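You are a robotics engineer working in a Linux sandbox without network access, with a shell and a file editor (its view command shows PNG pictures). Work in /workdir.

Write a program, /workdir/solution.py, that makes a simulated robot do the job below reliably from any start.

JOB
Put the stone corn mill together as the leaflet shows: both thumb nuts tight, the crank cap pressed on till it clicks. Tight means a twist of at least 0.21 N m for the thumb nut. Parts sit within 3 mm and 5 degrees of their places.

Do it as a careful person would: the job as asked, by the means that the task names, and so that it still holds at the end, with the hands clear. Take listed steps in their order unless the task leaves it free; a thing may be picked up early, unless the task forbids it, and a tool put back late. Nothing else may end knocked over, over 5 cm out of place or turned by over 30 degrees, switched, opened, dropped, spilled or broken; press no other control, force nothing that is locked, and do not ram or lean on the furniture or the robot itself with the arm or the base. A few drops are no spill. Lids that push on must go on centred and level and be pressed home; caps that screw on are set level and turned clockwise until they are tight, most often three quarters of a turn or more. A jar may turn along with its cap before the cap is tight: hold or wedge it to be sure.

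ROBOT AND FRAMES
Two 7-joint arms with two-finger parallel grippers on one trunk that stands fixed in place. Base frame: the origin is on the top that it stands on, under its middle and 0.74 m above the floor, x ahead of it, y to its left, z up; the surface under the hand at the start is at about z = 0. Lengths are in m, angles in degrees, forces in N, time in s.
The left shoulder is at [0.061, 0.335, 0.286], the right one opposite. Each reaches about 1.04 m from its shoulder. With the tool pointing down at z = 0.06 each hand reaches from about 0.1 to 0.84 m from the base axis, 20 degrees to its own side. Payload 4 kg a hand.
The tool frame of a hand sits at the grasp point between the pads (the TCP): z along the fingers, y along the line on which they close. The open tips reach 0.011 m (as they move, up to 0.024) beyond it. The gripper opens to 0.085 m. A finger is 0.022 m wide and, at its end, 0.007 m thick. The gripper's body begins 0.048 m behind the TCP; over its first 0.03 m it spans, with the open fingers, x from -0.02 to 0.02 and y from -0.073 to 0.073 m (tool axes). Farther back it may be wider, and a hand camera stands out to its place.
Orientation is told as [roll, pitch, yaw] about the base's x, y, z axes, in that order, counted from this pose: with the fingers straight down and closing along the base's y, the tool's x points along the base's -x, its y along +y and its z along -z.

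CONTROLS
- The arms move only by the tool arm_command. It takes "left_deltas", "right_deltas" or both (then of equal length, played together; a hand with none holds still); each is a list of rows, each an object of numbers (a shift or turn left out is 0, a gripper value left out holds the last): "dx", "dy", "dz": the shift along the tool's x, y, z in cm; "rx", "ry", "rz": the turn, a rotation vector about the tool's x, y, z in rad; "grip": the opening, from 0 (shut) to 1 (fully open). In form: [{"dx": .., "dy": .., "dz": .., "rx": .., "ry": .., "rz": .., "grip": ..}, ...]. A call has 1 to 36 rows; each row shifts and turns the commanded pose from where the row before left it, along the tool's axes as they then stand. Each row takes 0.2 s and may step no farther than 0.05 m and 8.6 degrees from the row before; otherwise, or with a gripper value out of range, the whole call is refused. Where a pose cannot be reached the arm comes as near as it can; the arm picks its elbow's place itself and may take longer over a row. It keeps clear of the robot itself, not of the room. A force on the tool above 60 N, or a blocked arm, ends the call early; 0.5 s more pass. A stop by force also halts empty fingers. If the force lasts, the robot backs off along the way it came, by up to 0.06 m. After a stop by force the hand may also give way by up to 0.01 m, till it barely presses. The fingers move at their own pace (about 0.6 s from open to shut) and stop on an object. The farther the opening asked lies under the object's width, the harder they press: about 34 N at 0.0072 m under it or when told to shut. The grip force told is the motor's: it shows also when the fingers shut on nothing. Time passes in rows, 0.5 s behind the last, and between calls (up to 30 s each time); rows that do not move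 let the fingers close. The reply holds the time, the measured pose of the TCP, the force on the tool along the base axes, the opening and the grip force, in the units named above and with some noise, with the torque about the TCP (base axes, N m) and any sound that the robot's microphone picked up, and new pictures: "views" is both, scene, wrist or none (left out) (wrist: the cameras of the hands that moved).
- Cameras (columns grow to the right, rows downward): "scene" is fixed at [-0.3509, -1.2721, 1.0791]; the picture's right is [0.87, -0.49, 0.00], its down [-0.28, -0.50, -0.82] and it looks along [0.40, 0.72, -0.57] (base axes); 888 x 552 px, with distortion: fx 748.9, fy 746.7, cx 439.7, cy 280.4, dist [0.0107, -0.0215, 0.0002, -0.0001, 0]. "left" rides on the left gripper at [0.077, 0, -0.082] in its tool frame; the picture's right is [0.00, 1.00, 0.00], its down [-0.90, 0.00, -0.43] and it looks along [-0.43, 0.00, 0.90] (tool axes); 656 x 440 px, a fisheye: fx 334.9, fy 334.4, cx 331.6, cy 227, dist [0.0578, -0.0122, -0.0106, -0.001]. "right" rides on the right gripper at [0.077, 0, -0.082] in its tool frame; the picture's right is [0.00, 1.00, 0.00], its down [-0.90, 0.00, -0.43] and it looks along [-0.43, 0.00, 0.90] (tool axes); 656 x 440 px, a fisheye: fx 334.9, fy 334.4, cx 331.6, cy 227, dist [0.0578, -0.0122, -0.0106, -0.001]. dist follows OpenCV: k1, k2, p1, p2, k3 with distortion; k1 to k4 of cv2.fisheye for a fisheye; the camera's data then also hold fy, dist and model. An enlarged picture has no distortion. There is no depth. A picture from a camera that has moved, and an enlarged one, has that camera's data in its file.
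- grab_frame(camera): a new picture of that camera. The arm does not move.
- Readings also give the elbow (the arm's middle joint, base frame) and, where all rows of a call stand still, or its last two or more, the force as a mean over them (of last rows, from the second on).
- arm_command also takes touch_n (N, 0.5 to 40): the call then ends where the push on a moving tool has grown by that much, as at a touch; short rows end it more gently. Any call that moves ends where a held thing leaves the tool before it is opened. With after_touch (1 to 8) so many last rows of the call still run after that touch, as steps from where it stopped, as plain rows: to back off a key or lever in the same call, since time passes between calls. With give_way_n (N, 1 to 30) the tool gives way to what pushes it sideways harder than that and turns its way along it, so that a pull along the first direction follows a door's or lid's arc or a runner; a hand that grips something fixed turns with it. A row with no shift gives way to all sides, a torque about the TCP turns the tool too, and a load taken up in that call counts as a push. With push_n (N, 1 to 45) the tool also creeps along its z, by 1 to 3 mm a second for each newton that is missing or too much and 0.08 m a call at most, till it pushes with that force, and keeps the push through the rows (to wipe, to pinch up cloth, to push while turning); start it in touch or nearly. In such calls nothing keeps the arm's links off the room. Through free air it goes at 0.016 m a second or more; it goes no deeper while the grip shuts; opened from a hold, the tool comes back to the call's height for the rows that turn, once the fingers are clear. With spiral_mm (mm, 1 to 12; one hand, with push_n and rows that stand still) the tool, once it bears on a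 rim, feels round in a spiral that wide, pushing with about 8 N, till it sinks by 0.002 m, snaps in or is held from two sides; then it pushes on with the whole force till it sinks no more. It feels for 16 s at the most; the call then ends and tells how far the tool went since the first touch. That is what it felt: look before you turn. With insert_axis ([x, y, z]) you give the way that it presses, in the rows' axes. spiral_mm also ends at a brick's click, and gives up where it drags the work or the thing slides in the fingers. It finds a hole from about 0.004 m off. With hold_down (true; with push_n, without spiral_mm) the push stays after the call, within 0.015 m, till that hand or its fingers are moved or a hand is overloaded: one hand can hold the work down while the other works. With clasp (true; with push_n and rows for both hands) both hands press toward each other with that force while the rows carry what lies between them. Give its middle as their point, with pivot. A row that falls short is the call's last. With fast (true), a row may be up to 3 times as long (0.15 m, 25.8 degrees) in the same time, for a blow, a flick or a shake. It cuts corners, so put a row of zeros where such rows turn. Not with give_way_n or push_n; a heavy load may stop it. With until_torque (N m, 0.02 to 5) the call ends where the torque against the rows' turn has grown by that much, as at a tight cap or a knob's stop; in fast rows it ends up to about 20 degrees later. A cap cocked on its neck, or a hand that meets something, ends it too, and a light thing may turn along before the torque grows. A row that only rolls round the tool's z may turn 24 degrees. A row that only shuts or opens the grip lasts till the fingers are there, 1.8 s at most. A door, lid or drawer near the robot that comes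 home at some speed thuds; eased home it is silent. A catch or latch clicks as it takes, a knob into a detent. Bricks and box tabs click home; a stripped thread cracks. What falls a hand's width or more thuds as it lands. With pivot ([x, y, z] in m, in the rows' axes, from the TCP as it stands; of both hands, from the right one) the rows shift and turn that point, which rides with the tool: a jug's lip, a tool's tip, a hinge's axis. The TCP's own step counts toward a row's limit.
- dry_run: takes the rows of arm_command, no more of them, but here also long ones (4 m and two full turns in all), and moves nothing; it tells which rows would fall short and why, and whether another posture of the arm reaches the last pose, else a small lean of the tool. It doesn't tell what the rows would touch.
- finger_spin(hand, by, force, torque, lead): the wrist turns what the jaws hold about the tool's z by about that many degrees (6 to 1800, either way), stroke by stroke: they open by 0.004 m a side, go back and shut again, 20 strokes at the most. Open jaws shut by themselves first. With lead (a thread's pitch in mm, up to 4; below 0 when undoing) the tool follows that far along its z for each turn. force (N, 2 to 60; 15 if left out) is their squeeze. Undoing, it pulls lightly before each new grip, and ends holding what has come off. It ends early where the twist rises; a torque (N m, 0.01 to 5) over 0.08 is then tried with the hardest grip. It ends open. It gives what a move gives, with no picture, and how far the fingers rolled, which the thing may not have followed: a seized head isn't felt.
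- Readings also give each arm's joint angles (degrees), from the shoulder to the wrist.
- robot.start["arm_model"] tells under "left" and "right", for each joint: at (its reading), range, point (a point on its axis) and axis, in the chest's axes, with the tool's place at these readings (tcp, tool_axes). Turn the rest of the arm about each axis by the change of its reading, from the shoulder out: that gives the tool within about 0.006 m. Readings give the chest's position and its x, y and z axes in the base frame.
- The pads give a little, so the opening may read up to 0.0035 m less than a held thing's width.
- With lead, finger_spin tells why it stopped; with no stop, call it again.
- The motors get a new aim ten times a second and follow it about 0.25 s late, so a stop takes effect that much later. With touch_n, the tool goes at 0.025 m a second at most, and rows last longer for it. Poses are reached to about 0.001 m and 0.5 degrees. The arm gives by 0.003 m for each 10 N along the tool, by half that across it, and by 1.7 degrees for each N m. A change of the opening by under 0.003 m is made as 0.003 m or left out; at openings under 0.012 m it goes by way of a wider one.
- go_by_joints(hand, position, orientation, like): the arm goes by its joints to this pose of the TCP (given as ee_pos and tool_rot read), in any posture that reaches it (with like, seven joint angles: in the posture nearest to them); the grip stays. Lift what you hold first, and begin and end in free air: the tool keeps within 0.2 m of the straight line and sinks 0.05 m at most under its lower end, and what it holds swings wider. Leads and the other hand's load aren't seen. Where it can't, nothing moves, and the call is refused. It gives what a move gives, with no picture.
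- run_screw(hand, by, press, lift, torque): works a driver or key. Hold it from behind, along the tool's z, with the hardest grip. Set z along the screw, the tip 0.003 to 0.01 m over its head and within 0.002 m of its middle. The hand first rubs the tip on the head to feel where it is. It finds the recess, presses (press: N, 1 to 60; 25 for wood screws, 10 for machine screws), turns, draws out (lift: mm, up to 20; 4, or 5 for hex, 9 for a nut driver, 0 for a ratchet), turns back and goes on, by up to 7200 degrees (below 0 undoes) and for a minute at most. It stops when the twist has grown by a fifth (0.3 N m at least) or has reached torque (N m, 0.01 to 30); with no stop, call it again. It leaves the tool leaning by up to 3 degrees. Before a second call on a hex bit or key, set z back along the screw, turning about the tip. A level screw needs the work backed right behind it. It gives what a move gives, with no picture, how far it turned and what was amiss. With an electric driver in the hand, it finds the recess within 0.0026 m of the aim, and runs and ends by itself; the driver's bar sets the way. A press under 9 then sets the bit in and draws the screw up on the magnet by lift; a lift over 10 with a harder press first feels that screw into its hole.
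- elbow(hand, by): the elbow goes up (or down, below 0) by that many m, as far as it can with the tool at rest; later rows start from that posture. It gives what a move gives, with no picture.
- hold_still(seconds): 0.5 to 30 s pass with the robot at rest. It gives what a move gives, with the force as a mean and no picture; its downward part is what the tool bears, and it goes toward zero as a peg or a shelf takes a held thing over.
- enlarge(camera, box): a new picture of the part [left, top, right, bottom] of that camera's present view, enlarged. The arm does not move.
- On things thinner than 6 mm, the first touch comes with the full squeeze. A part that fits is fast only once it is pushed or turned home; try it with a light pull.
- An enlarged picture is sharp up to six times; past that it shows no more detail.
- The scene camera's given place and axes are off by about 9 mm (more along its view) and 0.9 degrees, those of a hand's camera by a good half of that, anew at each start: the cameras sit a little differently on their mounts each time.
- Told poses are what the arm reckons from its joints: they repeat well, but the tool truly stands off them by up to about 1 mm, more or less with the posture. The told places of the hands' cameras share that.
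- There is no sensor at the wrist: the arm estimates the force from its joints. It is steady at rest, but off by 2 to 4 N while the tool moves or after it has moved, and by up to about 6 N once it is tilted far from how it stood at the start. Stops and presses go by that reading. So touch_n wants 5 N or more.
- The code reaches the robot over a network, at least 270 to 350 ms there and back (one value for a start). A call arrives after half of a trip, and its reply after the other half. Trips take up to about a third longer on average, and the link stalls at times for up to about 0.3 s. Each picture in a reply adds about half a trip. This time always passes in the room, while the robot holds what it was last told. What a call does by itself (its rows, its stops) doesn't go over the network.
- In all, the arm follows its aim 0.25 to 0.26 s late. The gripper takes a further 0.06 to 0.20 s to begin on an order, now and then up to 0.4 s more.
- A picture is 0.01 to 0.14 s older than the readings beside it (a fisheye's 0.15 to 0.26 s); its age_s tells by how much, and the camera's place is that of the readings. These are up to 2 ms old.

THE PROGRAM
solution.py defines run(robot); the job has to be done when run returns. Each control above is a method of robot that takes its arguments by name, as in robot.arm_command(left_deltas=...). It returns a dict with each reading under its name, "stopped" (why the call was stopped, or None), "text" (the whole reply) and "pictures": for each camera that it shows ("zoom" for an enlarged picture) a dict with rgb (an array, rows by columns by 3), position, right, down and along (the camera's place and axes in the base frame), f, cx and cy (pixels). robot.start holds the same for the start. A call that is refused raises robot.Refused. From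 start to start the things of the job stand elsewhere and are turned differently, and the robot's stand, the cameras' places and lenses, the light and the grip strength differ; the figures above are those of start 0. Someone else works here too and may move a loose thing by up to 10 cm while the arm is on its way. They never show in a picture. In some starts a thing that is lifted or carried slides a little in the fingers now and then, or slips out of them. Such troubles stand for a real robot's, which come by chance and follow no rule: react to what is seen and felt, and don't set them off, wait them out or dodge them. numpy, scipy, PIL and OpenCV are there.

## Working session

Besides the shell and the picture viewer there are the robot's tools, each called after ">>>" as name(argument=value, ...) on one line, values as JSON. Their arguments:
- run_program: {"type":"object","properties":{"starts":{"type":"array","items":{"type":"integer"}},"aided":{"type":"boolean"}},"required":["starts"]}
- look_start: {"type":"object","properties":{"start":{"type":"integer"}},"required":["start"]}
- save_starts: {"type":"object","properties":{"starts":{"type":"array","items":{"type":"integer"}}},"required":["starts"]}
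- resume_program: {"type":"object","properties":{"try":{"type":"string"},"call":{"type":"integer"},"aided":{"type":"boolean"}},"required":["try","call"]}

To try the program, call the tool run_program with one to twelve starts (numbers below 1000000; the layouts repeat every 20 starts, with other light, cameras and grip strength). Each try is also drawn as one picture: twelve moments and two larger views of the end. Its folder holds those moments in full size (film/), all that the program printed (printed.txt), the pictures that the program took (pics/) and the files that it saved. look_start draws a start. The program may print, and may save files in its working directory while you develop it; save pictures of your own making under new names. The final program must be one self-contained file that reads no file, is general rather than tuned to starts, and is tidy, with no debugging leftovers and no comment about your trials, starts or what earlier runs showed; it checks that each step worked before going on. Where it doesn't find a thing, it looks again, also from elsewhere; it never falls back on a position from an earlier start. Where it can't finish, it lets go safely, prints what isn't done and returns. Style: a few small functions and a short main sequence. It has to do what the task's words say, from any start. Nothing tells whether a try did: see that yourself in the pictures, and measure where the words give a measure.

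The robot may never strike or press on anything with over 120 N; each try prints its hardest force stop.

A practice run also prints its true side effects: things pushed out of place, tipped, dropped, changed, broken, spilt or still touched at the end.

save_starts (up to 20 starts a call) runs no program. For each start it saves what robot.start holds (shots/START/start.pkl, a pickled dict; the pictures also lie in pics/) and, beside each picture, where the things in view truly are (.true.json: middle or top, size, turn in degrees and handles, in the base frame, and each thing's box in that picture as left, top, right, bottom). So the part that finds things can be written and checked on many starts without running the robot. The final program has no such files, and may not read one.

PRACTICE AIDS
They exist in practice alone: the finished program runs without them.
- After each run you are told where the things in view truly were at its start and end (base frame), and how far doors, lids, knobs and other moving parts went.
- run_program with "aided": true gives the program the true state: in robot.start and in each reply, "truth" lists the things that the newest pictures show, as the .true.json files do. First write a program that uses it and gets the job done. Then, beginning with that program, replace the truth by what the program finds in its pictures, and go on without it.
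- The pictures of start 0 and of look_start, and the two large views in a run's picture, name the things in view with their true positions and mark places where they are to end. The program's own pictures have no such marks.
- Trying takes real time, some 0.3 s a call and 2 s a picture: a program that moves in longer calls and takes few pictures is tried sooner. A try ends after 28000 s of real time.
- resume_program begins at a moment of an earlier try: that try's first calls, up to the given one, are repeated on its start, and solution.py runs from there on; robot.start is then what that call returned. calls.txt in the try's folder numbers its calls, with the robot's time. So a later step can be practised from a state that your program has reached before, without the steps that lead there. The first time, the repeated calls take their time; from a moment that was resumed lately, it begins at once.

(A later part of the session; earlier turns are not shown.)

```bash
cd /workdir; python3 -c "
import json,pickle
for s in range(20):
    T={}
    for c in ['scene','left','right']:
        for t in json.load(open(f'shots/{s}/pics/000_{c}.true.json'))['things']:
            T[(t['name'],tuple(t['centre']))]=t
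    d=pickle.load(open(f'shots/{s}/start.pkl','rb'))
    print('START',s,d['left_ee_pos'],d['left_tool_rot'],d['right_ee_pos'],d['right_tool_rot'],d['chest position'],d['pictures']['scene']['position'])
    for k,t in sorted(T.items()):
        print('   ',t['name'].ljust(20),t['centre'],t['size'],t['yaw'],t['tilt'],t['foot_top_z'],{a:b for a,b in t.items() if a not in ('name','centre','size','yaw','tilt','foot_top_z','box')} or '')
"
```

```text
START 0 [0.4431, 0.1231, 0.2819] [-0.1, 0.0, 0.0] [0.4795, -0.2557, 0.2829] [0.0, 0.0, 0.0] [-0.0001, -0.0001, 0.2859] [-0.3509 -1.2721  1.0791]
    crank cap            [0.25, -0.087, 0.02] [0.022, 0.022, 0.016] -166.0 0 [0.012, 0.028] 
    feed worm            [0.503, -0.019, 0.041] [0.023, 0.023, 0.058] 131.0 0 [0.012, 0.07] 
    lower millstone      [0.277, 0.275, 0.029] [0.1, 0.1, 0.034] -90.0 0 [0.012, 0.046] 
    masa pan             [0.52, 0.31, 0.027] [0.152, 0.152, 0.03] -158.0 0 [0.012, 0.042] 
    mill crank           [0.332, -0.297, 0.034] [0.106, 0.026, 0.044] -90.0 0 [0.012, 0.056] 
    mill foot            [0.372, -0.04, 0.078] [0.23, 0.15, 0.132] -90.0 0 [0.012, 0.144] 
    mill hopper          [0.462, -0.302, 0.035] [0.22, 0.116, 0.046] -90.0 0 [0.012, 0.058] 
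    mill leaflet         [0.663, -0.078, 0.133] [0.42, 0.193, 0.265] -88.0 0 [0.0, 0.265] 
    mill spindle         [0.482, 0.125, 0.097] [0.012, 0.012, 0.169] -90.0 0 [0.012, 0.181] 
    red salsa jar        [0.252, -0.535, 0.036] [0.054, 0.054, 0.072] -100.0 0 [0.0, 0.072] 
    spacer sleeve        [0.223, -0.338, 0.03] [0.02, 0.02, 0.036] 103.0 0 [0.012, 0.048] 
    spacer sleeve        [0.376, -0.242, 0.03] [0.02, 0.02, 0.036] -102.0 0 [0.012, 0.048] 
    thumb nut            [0.281, -0.338, 0.021] [0.028, 0.027, 0.017] 169.0 0 [0.012, 0.029] 
    thumb nut            [0.311, -0.396, 0.021] [0.028, 0.027, 0.017] 57.0 0 [0.012, 0.029] 
    upper millstone      [0.277, 0.14, 0.03] [0.1, 0.1, 0.035] -90.0 0 [0.012, 0.047] 
    white parts board    [0.372, -0.04, 0.024] [0.78, 0.33, 0.047] -90.0 0 [0.0, 0.047] 
START 1 [0.4403, 0.1323, 0.3122] [0.0, 0.0, -0.1] [0.3728, -0.2691, 0.3181] [0.0, 0.0, 0.0] [-0.0, -0.0, 0.2859] [-0.2361  0.0343  1.4075]
    crank cap            [0.208, 0.007, 0.02] [0.022, 0.022, 0.016] -153.0 0 [0.012, 0.028] 
    feed worm            [0.475, -0.173, 0.041] [0.023, 0.023, 0.058] 57.0 0 [0.012, 0.07] 
    lower millstone      [0.227, 0.225, 0.029] [0.1, 0.1, 0.034] -90.0 0 [0.012, 0.046] 
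    masa pan             [0.42, 0.276, 0.027] [0.152, 0.152, 0.03] -126.0 0 [0.012, 0.042] 
    mill crank           [0.282, -0.347, 0.034] [0.106, 0.026, 0.044] -90.0 0 [0.012, 0.056] 
    mill foot            [0.322, -0.09, 0.078] [0.23, 0.15, 0.132] -90.0 0 [0.012, 0.144] 
    mill hopper          [0.412, -0.352, 0.035] [0.22, 0.116, 0.046] -90.0 0 [0.012, 0.058] 
    mill leaflet         [0.613, -0.081, 0.133] [0.42, 0.193, 0.265] -90.0 0 [0.0, 0.265] 
    mill spindle         [0.432, 0.075, 0.097] [0.012, 0.012, 0.169] -90.0 0 [0.012, 0.181] 
    spacer sleeve        [0.173, -0.242, 0.03] [0.02, 0.02, 0.036] -36.0 0 [0.012, 0.048] 
    spacer sleeve        [0.323, -0.343, 0.03] [0.02, 0.02, 0.036] -155.0 0 [0.012, 0.048] 
    thumb nut            [0.214, -0.254, 0.021] [0.028, 0.027, 0.017] -92.0 0 [0.012, 0.029] 
    thumb nut            [0.324, -0.409, 0.021] [0.028, 0.027, 0.017] -74.0 0 [0.012, 0.029] 
    upper millstone      [0.227, 0.09, 0.03] [0.1, 0.1, 0.035] -90.0 0 [0.012, 0.047] 
    white parts board    [0.322, -0.09, 0.024] [0.78, 0.33, 0.047] -90.0 0 [0.0, 0.047] 
START 2 [0.4706, 0.2718, 0.2793] [0.1, -0.2, -0.2] [0.4899, -0.2334, 0.2949] [0.0, 0.1, 0.0] [-0.0001, -0.0002, 0.2857] [0.1107 0.2285 1.1189]
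    crank cap            [0.223, -0.138, 0.02] [0.022, 0.022, 0.016] 92.0 0 [0.012, 0.028] 
    feed worm            [0.372, -0.199, 0.041] [0.023, 0.023, 0.058] -10.0 0 [0.012, 0.07] 
    lower millstone      [0.278, 0.312, 0.029] [0.1, 0.1, 0.034] -173.0 0 [0.012, 0.046] 
    masa pan             [0.469, 0.311, 0.027] [0.152, 0.152, 0.03] -137.0 0 [0.012, 0.042] 
    mill crank           [0.262, -0.382, 0.034] [0.106, 0.026, 0.044] -149.0 0 [0.012, 0.056] 
    mill foot            [0.372, -0.04, 0.078] [0.23, 0.15, 0.132] -90.0 0 [0.012, 0.144] 
    mill hopper          [0.493, -0.357, 0.035] [0.22, 0.116, 0.046] 0.0 0 [0.012, 0.058] 
    mill leaflet         [0.676, -0.061, 0.133] [0.42, 0.193, 0.265] -89.0 0 [0.0, 0.265] 
    mill spindle         [0.482, 0.125, 0.097] [0.012, 0.012, 0.169] -90.0 0 [0.012, 0.181] 
    spacer sleeve        [0.291, -0.309, 0.03] [0.02, 0.02, 0.036] 37.0 0 [0.012, 0.048] 
    spacer sleeve        [0.453, -0.262, 0.03] [0.02, 0.02, 0.036] -4.0 0 [0.012, 0.048] 
    thumb nut            [0.254, -0.05, 0.021] [0.028, 0.027, 0.017] -77.0 0 [0.012, 0.029] 
    thumb nut            [0.267, -0.161, 0.021] [0.028, 0.027, 0.017] 177.0 0 [0.012, 0.029] 
    upper millstone      [0.277, 0.14, 0.03] [0.1, 0.1, 0.035] -90.0 0 [0.012, 0.047] 
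    white parts board    [0.372, -0.04, 0.024] [0.78, 0.33, 0.047] -90.0 0 [0.0, 0.047] 
START 3 [0.4779, 0.2588, 0.2623] [0.0, 0.0, 0.0] [0.4379, -0.1399, 0.2693] [0.1, 0.0, 0.2] [0.0, -0.0001, 0.2857] [-0.1378  0.4499  0.9506]
    crank cap            [0.207, -0.002, 0.02] [0.022, 0.022, 0.016] -109.0 0 [0.012, 0.028] 
    feed worm            [0.324, 0.187, 0.041] [0.023, 0.023, 0.058] 70.0 0 [0.012, 0.07] 
    lower millstone      [0.196, 0.322, 0.029] [0.1, 0.1, 0.034] -62.0 0 [0.012, 0.046] 
    masa pan             [0.389, 0.376, 0.027] [0.152, 0.152, 0.03] -82.0 0 [0.012, 0.042] 
    mill crank           [0.238, -0.259, 0.034] [0.106, 0.026, 0.044] -170.0 0 [0.012, 0.056] 
    mill foot            [0.322, 0.01, 0.078] [0.23, 0.15, 0.132] -90.0 0 [0.012, 0.144] 
    mill hopper          [0.412, -0.252, 0.035] [0.22, 0.116, 0.046] -90.0 0 [0.012, 0.058] 
    mill leaflet         [0.612, -0.078, 0.133] [0.42, 0.193, 0.265] -87.0 0 [0.0, 0.265] 
    mill spindle         [0.432, 0.175, 0.097] [0.012, 0.012, 0.169] -90.0 0 [0.012, 0.181] 
    spacer sleeve        [0.182, 0.049, 0.03] [0.02, 0.02, 0.036] -7.0 0 [0.012, 0.048] 
    spacer sleeve        [0.191, -0.102, 0.03] [0.02, 0.02, 0.036] 103.0 0 [0.012, 0.048] 
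    thumb nut            [0.215, -0.357, 0.021] [0.028, 0.027, 0.017] 82.0 0 [0.012, 0.029] 
    thumb nut            [0.292, -0.355, 0.021] [0.028, 0.027, 0.017] -92.0 0 [0.012, 0.029] 
    upper millstone      [0.227, 0.19, 0.03] [0.1, 0.1, 0.035] -90.0 0 [0.012, 0.047] 
    white parts board    [0.322, 0.01, 0.024] [0.78, 0.33, 0.047] -90.0 0 [0.0, 0.047] 
START 4 [0.4186, 0.1898, 0.3451] [0.0, 0.0, 0.0] [0.484, -0.2471, 0.3145] [0.0, -0.1, 0.0] [0.0001, -0.0001, 0.2859] [-0.5244 -0.8987  1.4256]
    crank cap            [0.321, -0.227, 0.02] [0.022, 0.022, 0.016] 2.0 0 [0.012, 0.028] 
    feed worm            [0.526, 0.019, 0.041] [0.023, 0.023, 0.058] 92.0 0 [0.012, 0.07] 
    lower millstone      [0.286, 0.294, 0.029] [0.1, 0.1, 0.034] -104.0 0 [0.012, 0.046] 
    masa pan             [0.453, 0.285, 0.027] [0.152, 0.152, 0.03] -179.0 0 [0.012, 0.042] 
    mill crank           [0.341, -0.394, 0.034] [0.106, 0.026, 0.044] -45.0 0 [0.012, 0.056] 
    mill foot            [0.372, -0.04, 0.078] [0.23, 0.15, 0.132] -90.0 0 [0.012, 0.144] 
    mill hopper          [0.492, -0.346, 0.035] [0.22, 0.116, 0.046] -91.0 0 [0.012, 0.058] 
    mill leaflet         [0.671, 0.082, 0.133] [0.42, 0.193, 0.265] -90.0 0 [0.0, 0.265] 
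    mill spindle         [0.482, 0.125, 0.097] [0.012, 0.012, 0.169] -90.0 0 [0.012, 0.181] 
    spacer sleeve        [0.246, -0.121, 0.03] [0.02, 0.02, 0.036] -138.0 0 [0.012, 0.048] 
    spacer sleeve        [0.255, -0.026, 0.03] [0.02, 0.02, 0.036] -94.0 0 [0.012, 0.048] 
    thumb nut            [0.297, -0.295, 0.021] [0.028, 0.027, 0.017] -52.0 0 [0.012, 0.029] 
    thumb nut            [0.39, -0.305, 0.021] [0.028, 0.027, 0.017] -71.0 0 [0.012, 0.029] 
    upper millstone      [0.277, 0.14, 0.03] [0.1, 0.1, 0.035] -90.0 0 [0.012, 0.047] 
    white parts board    [0.372, -0.04, 0.024] [0.78, 0.33, 0.047] -90.0 0 [0.0, 0.047] 
START 5 [0.4408, 0.1305, 0.3415] [0.0, 0.0, 0.0] [0.4579, -0.2931, 0.361] [0.0, -0.1, 0.1] [-0.0, -0.0001, 0.286] [-0.42   -1.1508  1.3272]
    crank cap            [0.257, 0.03, 0.02] [0.022, 0.022, 0.016] -41.0 0 [0.012, 0.028] 
    feed worm            [0.51, -0.022, 0.041] [0.023, 0.023, 0.058] 129.0 0 [0.012, 0.07] 
    lower millstone      [0.269, 0.309, 0.029] [0.1, 0.1, 0.034] 14.0 0 [0.012, 0.046] 
    masa pan             [0.509, 0.295, 0.027] [0.152, 0.152, 0.03] 109.0 0 [0.012, 0.042] 
    mill crank           [0.332, -0.297, 0.034] [0.106, 0.026, 0.044] -90.0 0 [0.012, 0.056] 
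    mill foot            [0.372, -0.04, 0.078] [0.23, 0.15, 0.132] -90.0 0 [0.012, 0.144] 
    mill hopper          [0.485, -0.366, 0.035] [0.22, 0.116, 0.046] -151.0 0 [0.012, 0.058] 
    mill leaflet         [0.662, -0.04, 0.133] [0.42, 0.193, 0.265] -90.0 0 [0.0, 0.265] 
    mill spindle         [0.482, 0.125, 0.097] [0.012, 0.012, 0.169] -90.0 0 [0.012, 0.181] 
    spacer sleeve        [0.232, -0.236, 0.03] [0.02, 0.02, 0.036] -15.0 0 [0.012, 0.048] 
    spacer sleeve        [0.251, -0.407, 0.03] [0.02, 0.02, 0.036] 176.0 0 [0.012, 0.048] 
    thumb nut            [0.276, -0.329, 0.021] [0.028, 0.027, 0.017] -138.0 0 [0.012, 0.029] 
    thumb nut            [0.31, -0.391, 0.021] [0.028, 0.027, 0.017] -16.0 0 [0.012, 0.029] 
    upper millstone      [0.277, 0.14, 0.03] [0.1, 0.1, 0.035] -90.0 0 [0.012, 0.047] 
    white parts board    [0.372, -0.04, 0.024] [0.78, 0.33, 0.047] -90.0 0 [0.0, 0.047] 
START 6 [0.435, 0.149, 0.3479] [0.0, 0.0, 0.0] [0.4651, -0.2819, 0.3319] [0.0, 0.0, 0.0] [0.0001, 0.0002, 0.286] [ 0.0759 -0.849   0.4753]
    crank cap            [0.229, -0.338, 0.02] [0.022, 0.022, 0.016] -74.0 0 [0.012, 0.028] 
    feed worm            [0.492, -0.142, 0.041] [0.023, 0.023, 0.058] -8.0 0 [0.012, 0.07] 
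    lower millstone      [0.266, 0.302, 0.029] [0.1, 0.1, 0.034] -147.0 0 [0.012, 0.046] 
    masa pan             [0.479, 0.313, 0.027] [0.152, 0.152, 0.03] 127.0 0 [0.012, 0.042] 
    mill crank           [0.236, -0.123, 0.034] [0.106, 0.026, 0.044] -72.0 0 [0.012, 0.056] 
    mill foot            [0.372, -0.04, 0.078] [0.23, 0.15, 0.132] -90.0 0 [0.012, 0.144] 
    mill hopper          [0.462, -0.302, 0.035] [0.22, 0.116, 0.046] -90.0 0 [0.012, 0.058] 
    mill leaflet         [0.664, -0.027, 0.133] [0.42, 0.193, 0.265] -87.0 0 [0.0, 0.265] 
    mill spindle         [0.482, 0.125, 0.097] [0.012, 0.012, 0.169] -90.0 0 [0.012, 0.181] 
    red salsa jar        [0.252, -0.535, 0.036] [0.054, 0.054, 0.072] -100.0 0 [0.0, 0.072] 
    spacer sleeve        [0.277, -0.308, 0.03] [0.02, 0.02, 0.036] 138.0 0 [0.012, 0.048] 
    spacer sleeve        [0.311, -0.257, 0.03] [0.02, 0.02, 0.036] -19.0 0 [0.012, 0.048] 
    thumb nut            [0.267, -0.378, 0.021] [0.028, 0.027, 0.017] -90.0 0 [0.012, 0.029] 
    thumb nut            [0.346, -0.343, 0.021] [0.028, 0.027, 0.017] -106.0 0 [0.012, 0.029] 
    upper millstone      [0.277, 0.14, 0.03] [0.1, 0.1, 0.035] -90.0 0 [0.012, 0.047] 
    white parts board    [0.372, -0.04, 0.024] [0.78, 0.33, 0.047] -90.0 0 [0.0, 0.047] 
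START 7 [0.4043, 0.2201, 0.3298] [0.0, -0.1, 0.1] [0.4309, -0.1611, 0.2707] [-0.2, -0.1, 0.1] [-0.0001, 0.0001, 0.2859] [-0.6095 -1.1276  1.2217]
    crank cap            [0.27, -0.36, 0.02] [0.022, 0.022, 0.016] 52.0 0 [0.012, 0.028] 
    feed worm            [0.526, -0.008, 0.041] [0.023, 0.023, 0.058] -65.0 0 [0.012, 0.07] 
    lower millstone      [0.227, 0.318, 0.029] [0.1, 0.1, 0.034] -26.0 0 [0.012, 0.046] 
    masa pan             [0.442, 0.255, 0.027] [0.152, 0.152, 0.03] -90.0 0 [0.012, 0.042] 
    mill crank           [0.404, -0.249, 0.034] [0.106, 0.026, 0.044] 13.0 0 [0.012, 0.056] 
    mill foot            [0.372, -0.04, 0.078] [0.23, 0.15, 0.132] -90.0 0 [0.012, 0.144] 
    mill hopper          [0.45, -0.405, 0.035] [0.22, 0.116, 0.046] -85.0 0 [0.012, 0.058] 
    mill leaflet         [0.665, -0.046, 0.133] [0.42, 0.193, 0.265] -93.0 0 [0.0, 0.265] 
    mill spindle         [0.482, 0.125, 0.097] [0.012, 0.012, 0.169] -90.0 0 [0.012, 0.181] 
    spacer sleeve        [0.227, -0.026, 0.03] [0.02, 0.02, 0.036] -51.0 0 [0.012, 0.048] 
    spacer sleeve        [0.353, 0.122, 0.03] [0.02, 0.02, 0.036] -28.0 0 [0.012, 0.048] 
    thumb nut            [0.223, -0.356, 0.021] [0.028, 0.027, 0.017] 2.0 0 [0.012, 0.029] 
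    thumb nut            [0.289, -0.279, 0.021] [0.028, 0.027, 0.017] 162.0 0 [0.012, 0.029] 
    upper millstone      [0.248, 0.178, 0.03] [0.1, 0.1, 0.035] -84.0 0 [0.012, 0.047] 
    white parts board    [0.372, -0.04, 0.024] [0.78, 0.33, 0.047] -90.0 0 [0.0, 0.047] 
START 8 [0.4593, -0.0019, 0.3589] [0.2, 0.1, 0.0] [0.4783, -0.4151, 0.2967] [0.0, -0.1, 0.2] [-0.0001, -0.0, 0.2859] [ 0.0634 -0.8035  0.732 ]
    crank cap            [0.203, -0.236, 0.02] [0.022, 0.022, 0.016] -118.0 0 [0.012, 0.028] 
    feed worm            [0.432, -0.162, 0.041] [0.023, 0.023, 0.058] -30.0 0 [0.012, 0.07] 
    lower millstone      [0.21, 0.271, 0.029] [0.1, 0.1, 0.034] -108.0 0 [0.012, 0.046] 
    masa pan             [0.381, 0.248, 0.027] [0.152, 0.152, 0.03] -85.0 0 [0.012, 0.042] 
    mill crank           [0.274, -0.445, 0.034] [0.106, 0.026, 0.044] 147.0 0 [0.012, 0.056] 
    mill foot            [0.322, -0.09, 0.078] [0.23, 0.15, 0.132] -90.0 0 [0.012, 0.144] 
    mill hopper          [0.412, -0.352, 0.035] [0.22, 0.116, 0.046] -90.0 0 [0.012, 0.058] 
    mill leaflet         [0.617, -0.121, 0.133] [0.42, 0.193, 0.265] -91.0 0 [0.0, 0.265] 
    mill spindle         [0.432, 0.075, 0.097] [0.012, 0.012, 0.169] -90.0 0 [0.012, 0.181] 
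    red salsa jar        [0.202, -0.585, 0.036] [0.054, 0.054, 0.072] -100.0 0 [0.0, 0.072] 
    spacer sleeve        [0.186, -0.09, 0.03] [0.02, 0.02, 0.036] -15.0 0 [0.012, 0.048] 
    spacer sleeve        [0.256, -0.36, 0.03] [0.02, 0.02, 0.036] -43.0 0 [0.012, 0.048] 
    thumb nut            [0.178, -0.414, 0.021] [0.028, 0.027, 0.017] 47.0 0 [0.012, 0.029] 
    thumb nut            [0.319, -0.313, 0.021] [0.028, 0.027, 0.017] 99.0 0 [0.012, 0.029] 
    upper millstone      [0.179, 0.028, 0.03] [0.1, 0.1, 0.035] -174.0 0 [0.012, 0.047] 
    white parts board    [0.322, -0.09, 0.024] [0.78, 0.33, 0.047] -90.0 0 [0.0, 0.047] 
START 9 [0.4418, 0.1288, 0.2822] [0.0, 0.0, 0.0] [0.4277, -0.1688, 0.3154] [0.0, 0.0, 0.0] [-0.0, -0.0001, 0.2858] [-0.0929 -1.0062  0.8773]
    crank cap            [0.247, -0.002, 0.02] [0.022, 0.022, 0.016] -61.0 0 [0.012, 0.028] 
    feed worm            [0.492, 0.027, 0.041] [0.023, 0.023, 0.058] -87.0 0 [0.012, 0.07] 
    lower millstone      [0.225, 0.31, 0.029] [0.1, 0.1, 0.034] -35.0 0 [0.012, 0.046] 
    masa pan             [0.48, 0.314, 0.027] [0.152, 0.152, 0.03] 27.0 0 [0.012, 0.042] 
    mill crank           [0.333, -0.315, 0.034] [0.106, 0.026, 0.044] -4.0 0 [0.012, 0.056] 
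    mill foot            [0.372, -0.04, 0.078] [0.23, 0.15, 0.132] -90.0 0 [0.012, 0.144] 
    mill hopper          [0.462, -0.302, 0.035] [0.22, 0.116, 0.046] -90.0 0 [0.012, 0.058] 
    mill leaflet         [0.659, -0.039, 0.133] [0.42, 0.193, 0.265] -91.0 0 [0.0, 0.265] 
    mill spindle         [0.482, 0.125, 0.097] [0.012, 0.012, 0.169] -90.0 0 [0.012, 0.181] 
    spacer sleeve        [0.247, -0.062, 0.03] [0.02, 0.02, 0.036] 0.0 0 [0.012, 0.048] 
    spacer sleeve        [0.277, -0.261, 0.03] [0.02, 0.02, 0.036] -63.0 0 [0.012, 0.048] 
< truncated lines 160-165 >
...[0.253, 0.026, 0.02] [0.022, 0.022, 0.016] 15.0 0 [0.012, 0.028] 
    feed worm            [0.53, 0.079, 0.041] [0.023, 0.023, 0.058] -169.0 0 [0.012, 0.07] 
    lower millstone      [0.277, 0.275, 0.029] [0.1, 0.1, 0.034] -90.0 0 [0.012, 0.046] 
    masa pan             [0.442, 0.255, 0.027] [0.152, 0.152, 0.03] -90.0 0 [0.012, 0.042] 
    mill crank           [0.303, -0.29, 0.034] [0.106, 0.026, 0.044] -90.0 0 [0.012, 0.056] 
    mill foot            [0.372, -0.04, 0.078] [0.23, 0.15, 0.132] -90.0 0 [0.012, 0.144] 
    mill hopper          [0.459, -0.334, 0.035] [0.22, 0.116, 0.046] 79.0 0 [0.012, 0.058] 
    mill leaflet         [0.667, 0.008, 0.133] [0.42, 0.193, 0.265] -87.0 0 [0.0, 0.265] 
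    mill spindle         [0.482, 0.125, 0.097] [0.012, 0.012, 0.169] -90.0 0 [0.012, 0.181] 
    spacer sleeve        [0.23, -0.318, 0.03] [0.02, 0.02, 0.036] 147.0 0 [0.012, 0.048] 
    spacer sleeve        [0.32, -0.199, 0.03] [0.02, 0.02, 0.036] 177.0 0 [0.012, 0.048] 
    thumb nut            [0.226, -0.187, 0.021] [0.028, 0.027, 0.017] 90.0 0 [0.012, 0.029] 
    thumb nut            [0.251, -0.119, 0.021] [0.028, 0.027, 0.017] 10.0 0 [0.012, 0.029] 
    upper millstone      [0.277, 0.14, 0.03] [0.1, 0.1, 0.035] -90.0 0 [0.012, 0.047] 
    white parts board    [0.372, -0.04, 0.024] [0.78, 0.33, 0.047] -90.0 0 [0.0, 0.047] 
START 11 [0.4057, 0.2163, 0.3209] [-0.1, -0.1, 0.0] [0.445, -0.1171, 0.2872] [0.0, 0.0, 0.0] [-0.0001, -0.0001, 0.2854] [-0.0865 -0.0187  1.0531]
    crank cap            [0.228, -0.185, 0.02] [0.022, 0.022, 0.016] 91.0 0 [0.012, 0.028] 
    feed worm            [0.525, 0.202, 0.041] [0.023, 0.023, 0.058] 5.0 0 [0.012, 0.07] 
    lower millstone      [0.25, 0.352, 0.029] [0.1, 0.1, 0.034] 145.0 0 [0.012, 0.046] 
    masa pan             [0.442, 0.305, 0.027] [0.152, 0.152, 0.03] -90.0 0 [0.012, 0.042] 
    mill crank           [0.321, -0.182, 0.034] [0.106, 0.026, 0.044] 26.0 0 [0.012, 0.056] 
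    mill foot            [0.372, 0.01, 0.078] [0.23, 0.15, 0.132] -90.0 0 [0.012, 0.144] 
    mill hopper          [0.462, -0.252, 0.035] [0.22, 0.116, 0.046] -90.0 0 [0.012, 0.058] 
    mill leaflet         [0.653, 0.015, 0.133] [0.42, 0.193, 0.265] -91.0 0 [0.0, 0.265] 
    mill spindle         [0.482, 0.175, 0.097] [0.012, 0.012, 0.169] -90.0 0 [0.012, 0.181] 
    spacer sleeve        [0.226, -0.075, 0.03] [0.02, 0.02, 0.036] -38.0 0 [0.012, 0.048] 
    spacer sleeve        [0.293, -0.284, 0.03] [0.02, 0.02, 0.036] 116.0 0 [0.012, 0.048] 
    thumb nut            [0.247, -0.281, 0.021] [0.028, 0.027, 0.017] 170.0 0 [0.012, 0.029] 
    thumb nut            [0.31, -0.332, 0.021] [0.028, 0.027, 0.017] -30.0 0 [0.012, 0.029] 
    upper millstone      [0.277, 0.19, 0.03] [0.1, 0.1, 0.035] -90.0 0 [0.012, 0.047] 
    white parts board    [0.372, 0.01, 0.024] [0.78, 0.33, 0.047] -90.0 0 [0.0, 0.047] 
START 12 [0.4406, 0.1318, 0.2623] [0.0, 0.0, 0.1] [0.4063, -0.2147, 0.3598] [0.0, 0.0, 0.0] [-0.0, 0.0001, 0.2857] [-0.1101 -0.0498  1.0619]
    crank cap            [0.186, -0.015, 0.02] [0.022, 0.022, 0.016] 37.0 0 [0.012, 0.028] 
    feed worm            [0.374, 0.145, 0.041] [0.023, 0.023, 0.058] -73.0 0 [0.012, 0.07] 
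    lower millstone      [0.233, 0.324, 0.029] [0.1, 0.1, 0.034] 150.0 0 [0.012, 0.046] 
    masa pan             [0.392, 0.255, 0.027] [0.152, 0.152, 0.03] -90.0 0 [0.012, 0.042] 
    mill crank           [0.283, -0.298, 0.034] [0.106, 0.026, 0.044] -156.0 0 [0.012, 0.056] 
    mill foot            [0.322, -0.04, 0.078] [0.23, 0.15, 0.132] -90.0 0 [0.012, 0.144] 
    mill hopper          [0.412, -0.302, 0.035] [0.22, 0.116, 0.046] -90.0 0 [0.012, 0.058] 
    mill leaflet         [0.621, 0.028, 0.133] [0.42, 0.193, 0.265] -88.0 0 [0.0, 0.265] 
    mill spindle         [0.432, 0.125, 0.097] [0.012, 0.012, 0.169] -90.0 0 [0.012, 0.181] 
    spacer sleeve        [0.268, -0.389, 0.03] [0.02, 0.02, 0.036] -154.0 0 [0.012, 0.048] 
    spacer sleeve        [0.303, -0.217, 0.03] [0.02, 0.02, 0.036] -105.0 0 [0.012, 0.048] 
    thumb nut            [0.179, -0.345, 0.021] [0.028, 0.027, 0.017] -154.0 0 [0.012, 0.029] 
    thumb nut            [0.21, -0.139, 0.021] [0.028, 0.027, 0.017] -118.0 0 [0.012, 0.029] 
    upper millstone      [0.227, 0.14, 0.03] [0.1, 0.1, 0.035] -90.0 0 [0.012, 0.047] 
    white parts board    [0.322, -0.04, 0.024] [0.78, 0.33, 0.047] -90.0 0 [0.0, 0.047] 
START 13 [0.4181, 0.3475, 0.3074] [0.0, -0.1, 0.1] [0.3746, -0.0342, 0.3401] [0.0, 0.0, 0.1] [-0.0, -0.0, 0.286] [-0.2157 -0.3836  0.8334]
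    crank cap            [0.198, 0.013, 0.02] [0.022, 0.022, 0.016] -38.0 0 [0.012, 0.028] 
    feed worm            [0.454, 0.134, 0.041] [0.023, 0.023, 0.058] -87.0 0 [0.012, 0.07] 
    lower millstone      [0.281, 0.424, 0.029] [0.1, 0.1, 0.034] -74.0 0 [0.012, 0.046] 
    masa pan             [0.459, 0.404, 0.027] [0.152, 0.152, 0.03] -88.0 0 [0.012, 0.042] 
    mill crank           [0.185, -0.291, 0.034] [0.106, 0.026, 0.044] 28.0 0 [0.012, 0.056] 
    mill foot            [0.322, 0.06, 0.078] [0.23, 0.15, 0.132] -90.0 0 [0.012, 0.144] 
    mill hopper          [0.412, -0.202, 0.035] [0.22, 0.116, 0.046] -90.0 0 [0.012, 0.058] 
    mill leaflet         [0.599, 0.06, 0.133] [0.42, 0.193, 0.265] -90.0 0 [0.0, 0.265] 
    mill spindle         [0.432, 0.225, 0.097] [0.012, 0.012, 0.169] -90.0 0 [0.012, 0.181] 
    spacer sleeve        [0.202, -0.046, 0.03] [0.02, 0.02, 0.036] 169.0 0 [0.012, 0.048] 
    spacer sleeve        [0.329, -0.257, 0.03] [0.02, 0.02, 0.036] -90.0 0 [0.012, 0.048] 
    thumb nut            [0.21, -0.142, 0.021] [0.028, 0.027, 0.017] 173.0 0 [0.012, 0.029] 
    thumb nut            [0.262, -0.124, 0.021] [0.028, 0.027, 0.017] 106.0 0 [0.012, 0.029] 
    upper millstone      [0.259, 0.265, 0.03] [0.1, 0.1, 0.035] -178.0 0 [0.012, 0.047] 
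    white parts board    [0.322, 0.06, 0.024] [0.78, 0.33, 0.047] -90.0 0 [0.0, 0.047] 
START 14 [0.4473, 0.3083, 0.3215] [0.0, 0.0, 0.1] [0.4382, -0.1394, 0.2719] [-0.1, -0.1, 0.1] [0.0, -0.0001, 0.2859] [-0.3764 -0.7649  1.5464]
    crank cap            [0.287, -0.233, 0.02] [0.022, 0.022, 0.016] 167.0 0 [0.012, 0.028] 
    feed worm            [0.451, 0.124, 0.041] [0.023, 0.023, 0.058] -5.0 0 [0.012, 0.07] 
    lower millstone      [0.236, 0.317, 0.029] [0.1, 0.1, 0.034] 126.0 0 [0.012, 0.046] 
    masa pan             [0.484, 0.283, 0.027] [0.152, 0.152, 0.03] -92.0 0 [0.012, 0.042] 
    mill crank           [0.332, -0.297, 0.034] [0.106, 0.026, 0.044] -90.0 0 [0.012, 0.056] 
    mill foot            [0.372, -0.04, 0.078] [0.23, 0.15, 0.132] -90.0 0 [0.012, 0.144] 
    mill hopper          [0.462, -0.302, 0.035] [0.22, 0.116, 0.046] -90.0 0 [0.012, 0.058] 
    mill leaflet         [0.673, -0.054, 0.133] [0.42, 0.193, 0.265] -90.0 0 [0.0, 0.265] 
    mill spindle         [0.482, 0.125, 0.097] [0.012, 0.012, 0.169] -90.0 0 [0.012, 0.181] 
    spacer sleeve        [0.223, 0.026, 0.03] [0.02, 0.02, 0.036] -118.0 0 [0.012, 0.048] 
    spacer sleeve        [0.293, -0.308, 0.03] [0.02, 0.02, 0.036] 155.0 0 [0.012, 0.048] 
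    thumb nut            [0.334, -0.19, 0.021] [0.028, 0.027, 0.017] -157.0 0 [0.012, 0.029] 
    thumb nut            [0.35, -0.408, 0.021] [0.028, 0.027, 0.017] -44.0 0 [0.012, 0.029] 
    upper millstone      [0.277, 0.14, 0.03] [0.1, 0.1, 0.035] -90.0 0 [0.012, 0.047] 
    white parts board    [0.372, -0.04, 0.024] [0.78, 0.33, 0.047] -90.0 0 [0.0, 0.047] 
START 15 [0.4118, 0.2051, 0.2884] [0.0, 0.0, 0.0] [0.4339, -0.1521, 0.3076] [0.0, 0.0, 0.0] [-0.0001, 0.0001, 0.2859] [ 4.000e-04 -9.507e-01  9.694e-01]
    crank cap            [0.264, -0.184, 0.02] [0.022, 0.022, 0.016] 129.0 0 [0.012, 0.028] 
    feed worm            [0.426, 0.047, 0.041] [0.023, 0.023, 0.058] -81.0 0 [0.012, 0.07] 
    lower millstone      [0.227, 0.325, 0.029] [0.1, 0.1, 0.034] -90.0 0 [0.012, 0.046] 
    masa pan             [0.387, 0.373, 0.027] [0.152, 0.152, 0.03] -111.0 0 [0.012, 0.042] 
    mill crank           [0.284, -0.321, 0.034] [0.106, 0.026, 0.044] -137.0 0 [0.012, 0.056] 
    mill foot            [0.322, 0.01, 0.078] [0.23, 0.15, 0.132] -90.0 0 [0.012, 0.144] 
    mill hopper          [0.412, -0.252, 0.035] [0.22, 0.116, 0.046] -90.0 0 [0.012, 0.058] 
    mill leaflet         [0.62, -0.022, 0.133] [0.42, 0.193, 0.265] -87.0 0 [0.0, 0.265] 
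    mill spindle         [0.432, 0.175, 0.097] [0.012, 0.012, 0.169] -90.0 0 [0.012, 0.181] 
    spacer sleeve        [0.208, -0.113, 0.03] [0.02, 0.02, 0.036] 23.0 0 [0.012, 0.048] 
    spacer sleeve        [0.304, -0.223, 0.03] [0.02, 0.02, 0.036] 5.0 0 [0.012, 0.048] 
    thumb nut            [0.198, -0.337, 0.021] [0.028, 0.027, 0.017] -74.0 0 [0.012, 0.029] 
    thumb nut            [0.213, -0.068, 0.021] [0.028, 0.027, 0.017] 167.0 0 [0.012, 0.029] 
    upper millstone      [0.186, 0.204, 0.03] [0.1, 0.1, 0.035] 4.0 0 [0.012, 0.047] 
    white parts board    [0.322, 0.01, 0.024] [0.78, 0.33, 0.047] -90.0 0 [0.0, 0.047] 
START 16 [0.4803, 0.3233, 0.2641] [0.0, 0.0, 0.1] [0.3689, -0.0727, 0.338] [0.0, 0.0, 0.1] [-0.0001, 0.0001, 0.2858] [-0.1272 -0.0651  1.0495]
    crank cap            [0.185, -0.079, 0.02] [0.022, 0.022, 0.016] 136.0 0 [0.012, 0.028] 
    feed worm            [0.429, -0.022, 0.041] [0.023, 0.023, 0.058] 123.0 0 [0.012, 0.07] 
    lower millstone      [0.201, 0.354, 0.029] [0.1, 0.1, 0.034] 166.0 0 [0.012, 0.046] 
    masa pan             [0.435, 0.366, 0.027] [0.152, 0.152, 0.03] 89.0 0 [0.012, 0.042] 
    mill crank           [0.261, -0.199, 0.034] [0.106, 0.026, 0.044] 113.0 0 [0.012, 0.056] 
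    mill foot            [0.322, 0.01, 0.078] [0.23, 0.15, 0.132] -90.0 0 [0.012, 0.144] 
    mill hopper          [0.412, -0.252, 0.035] [0.22, 0.116, 0.046] -90.0 0 [0.012, 0.058] 
    mill leaflet         [0.62, 0.042, 0.133] [0.42, 0.193, 0.265] -87.0 0 [0.0, 0.265] 
    mill spindle         [0.432, 0.175, 0.097] [0.012, 0.012, 0.169] -90.0 0 [0.012, 0.181] 
    spacer sleeve        [0.195, -0.342, 0.03] [0.02, 0.02, 0.036] 128.0 0 [0.012, 0.048] 
    spacer sleeve        [0.288, -0.356, 0.03] [0.02, 0.02, 0.036] 98.0 0 [0.012, 0.048] 
    thumb nut            [0.207, -0.01, 0.021] [0.028, 0.027, 0.017] -170.0 0 [0.012, 0.029] 
    thumb nut            [0.241, -0.32, 0.021] [0.028, 0.027, 0.017] -98.0 0 [0.012, 0.029] 
    upper millstone      [0.175, 0.165, 0.03] [0.1, 0.1, 0.035] 82.0 0 [0.012, 0.047] 
    white parts board    [0.322, 0.01, 0.024] [0.78, 0.33, 0.047] -90.0 0 [0.0, 0.047] 
START 17 [0.4298, 0.1636, 0.2844] [0.0, 0.0, 0.1] [0.457, -0.2939, 0.3126] [0.0, -0.1, 0.1] [0.0001, 0.0001, 0.2858] [-0.0111 -0.1313  1.1092]
    crank cap            [0.254, -0.44, 0.02] [0.022, 0.022, 0.016] -133.0 0 [0.012, 0.028] 
    feed worm            [0.383, 0.055, 0.041] [0.023, 0.023, 0.058] 4.0 0 [0.012, 0.07] 
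    lower millstone      [0.268, 0.204, 0.029] [0.1, 0.1, 0.034] 6.0 0 [0.012, 0.046] 
    masa pan             [0.469, 0.212, 0.027] [0.152, 0.152, 0.03] 127.0 0 [0.012, 0.042] 
    mill crank           [0.332, -0.397, 0.034] [0.106, 0.026, 0.044] -90.0 0 [0.012, 0.056] 
    mill foot            [0.372, -0.14, 0.078] [0.23, 0.15, 0.132] -90.0 0 [0.012, 0.144] 
    mill hopper          [0.444, -0.448, 0.035] [0.22, 0.116, 0.046] 85.0 0 [0.012, 0.058] 
    mill leaflet         [0.667, -0.2, 0.133] [0.42, 0.193, 0.265] -87.0 0 [0.0, 0.265] 
    mill spindle         [0.482, 0.025, 0.097] [0.012, 0.012, 0.169] -90.0 0 [0.012, 0.181] 
    spacer sleeve        [0.232, -0.19, 0.03] [0.02, 0.02, 0.036] 137.0 0 [0.012, 0.048] 
    spacer sleeve        [0.299, -0.501, 0.03] [0.02, 0.02, 0.036] 70.0 0 [0.012, 0.048] 
    thumb nut            [0.231, -0.488, 0.021] [0.028, 0.027, 0.017] -123.0 0 [0.012, 0.029] 
    thumb nut            [0.266, -0.097, 0.021] [0.028, 0.027, 0.017] 122.0 0 [0.012, 0.029] 
    upper millstone      [0.247, 0.045, 0.03] [0.1, 0.1, 0.035] 171.0 0 [0.012, 0.047] 
    white parts board    [0.372, -0.14, 0.024] [0.78, 0.33, 0.047] -90.0 0 [0.0, 0.047] 
START 18 [0.4052, 0.2165, 0.2925] [0.1, 0.0, 0.0] [0.428, -0.1685, 0.3465] [0.0, 0.0, 0.0] [0.0, -0.0001, 0.2858] [ 0.0251 -0.2236  1.0598]
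    crank cap            [0.193, -0.004, 0.02] [0.022, 0.022, 0.016] 17.0 0 [0.012, 0.028] 
    feed worm            [0.472, 0.018, 0.041] [0.023, 0.023, 0.058] -95.0 0 [0.012, 0.07] 
    lower millstone      [0.227, 0.325, 0.029] [0.1, 0.1, 0.034] -90.0 0 [0.012, 0.046] 
    masa pan             [0.392, 0.305, 0.027] [0.152, 0.152, 0.03] -90.0 0 [0.012, 0.042] 
    mill crank           [0.239, -0.307, 0.034] [0.106, 0.026, 0.044] -90.0 0 [0.012, 0.056] 
    mill foot            [0.322, 0.01, 0.078] [0.23, 0.15, 0.132] -90.0 0 [0.012, 0.144] 
    mill hopper          [0.417, -0.301, 0.035] [0.22, 0.116, 0.046] -179.0 0 [0.012, 0.058] 
    mill leaflet         [0.614, 0.003, 0.133] [0.42, 0.193, 0.265] -90.0 0 [0.0, 0.265] 
    mill spindle         [0.432, 0.175, 0.097] [0.012, 0.012, 0.169] -90.0 0 [0.012, 0.181] 
    spacer sleeve        [0.271, -0.148, 0.03] [0.02, 0.02, 0.036] 90.0 0 [0.012, 0.048] 
    spacer sleeve        [0.322, -0.212, 0.03] [0.02, 0.02, 0.036] 164.0 0 [0.012, 0.048] 
    thumb nut            [0.195, -0.337, 0.021] [0.028, 0.027, 0.017] 127.0 0 [0.012, 0.029] 
    thumb nut            [0.241, -0.201, 0.021] [0.028, 0.027, 0.017] -12.0 0 [0.012, 0.029] 
    upper millstone      [0.227, 0.19, 0.03] [0.1, 0.1, 0.035] -90.0 0 [0.012, 0.047] 
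    white parts board    [0.322, 0.01, 0.024] [0.78, 0.33, 0.047] -90.0 0 [0.0, 0.047] 
START 19 [0.4385, 0.5753, 0.2697] [0.0, 0.0, 0.0] [0.3755, 0.0222, 0.3164] [0.0, 0.0, 0.0] [-0.0002, -0.0, 0.2858] [-0.09    0.0277  0.8005]
    crank cap            [0.231, 0.116, 0.02] [0.022, 0.022, 0.016] 11.0 0 [0.012, 0.028] 
    feed worm            [0.535, 0.25, 0.041] [0.023, 0.023, 0.058] 66.0 0 [0.012, 0.07] 
    lower millstone      [0.258, 0.454, 0.029] [0.1, 0.1, 0.034] 51.0 0 [0.012, 0.046] 
    masa pan             [0.436, 0.467, 0.027] [0.152, 0.152, 0.03] -90.0 0 [0.012, 0.042] 
    mill crank           [0.33, -0.146, 0.034] [0.106, 0.026, 0.044] -161.0 0 [0.012, 0.056] 
    mill foot            [0.372, 0.11, 0.078] [0.23, 0.15, 0.132] -90.0 0 [0.012, 0.144] 
    mill hopper          [0.462, -0.152, 0.035] [0.22, 0.116, 0.046] -90.0 0 [0.012, 0.058] 
    mill leaflet         [0.669, 0.127, 0.133] [0.42, 0.193, 0.265] -88.0 0 [0.0, 0.265] 
    mill spindle         [0.482, 0.275, 0.097] [0.012, 0.012, 0.169] -90.0 0 [0.012, 0.181] 
    spacer sleeve        [0.27, 0.079, 0.03] [0.02, 0.02, 0.036] -180.0 0 [0.012, 0.048] 
    spacer sleeve        [0.31, -0.259, 0.03] [0.02, 0.02, 0.036] 86.0 0 [0.012, 0.048] 
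    thumb nut            [0.24, -0.001, 0.021] [0.028, 0.027, 0.017] 56.0 0 [0.012, 0.029] 
    thumb nut            [0.313, -0.048, 0.021] [0.028, 0.027, 0.017] -21.0 0 [0.012, 0.029] 
    upper millstone      [0.277, 0.29, 0.03] [0.1, 0.1, 0.035] -90.0 0 [0.012, 0.047] 
    white parts board    [0.372, 0.11, 0.024] [0.78, 0.33, 0.047] -90.0 0 [0.0, 0.047] 
```

```bash
cd /workdir; mkdir -p v; python3 -c "
from PIL import Image
for k in range(2):
  W=Image.new('RGB',(888*3//2+0,552*2))
  W=Image.new('RGB',(592*3,368*4))
  for i in range(10):
    s=k*10+i
    im=Image.open(f'shots/{s}/pics/000_scene.png').resize((592,368))
    W.paste(im,((i%3)*592,(i//3)*368))
  W.save(f'v/scenes{k}.png')
"
```

```text
(no output)
```

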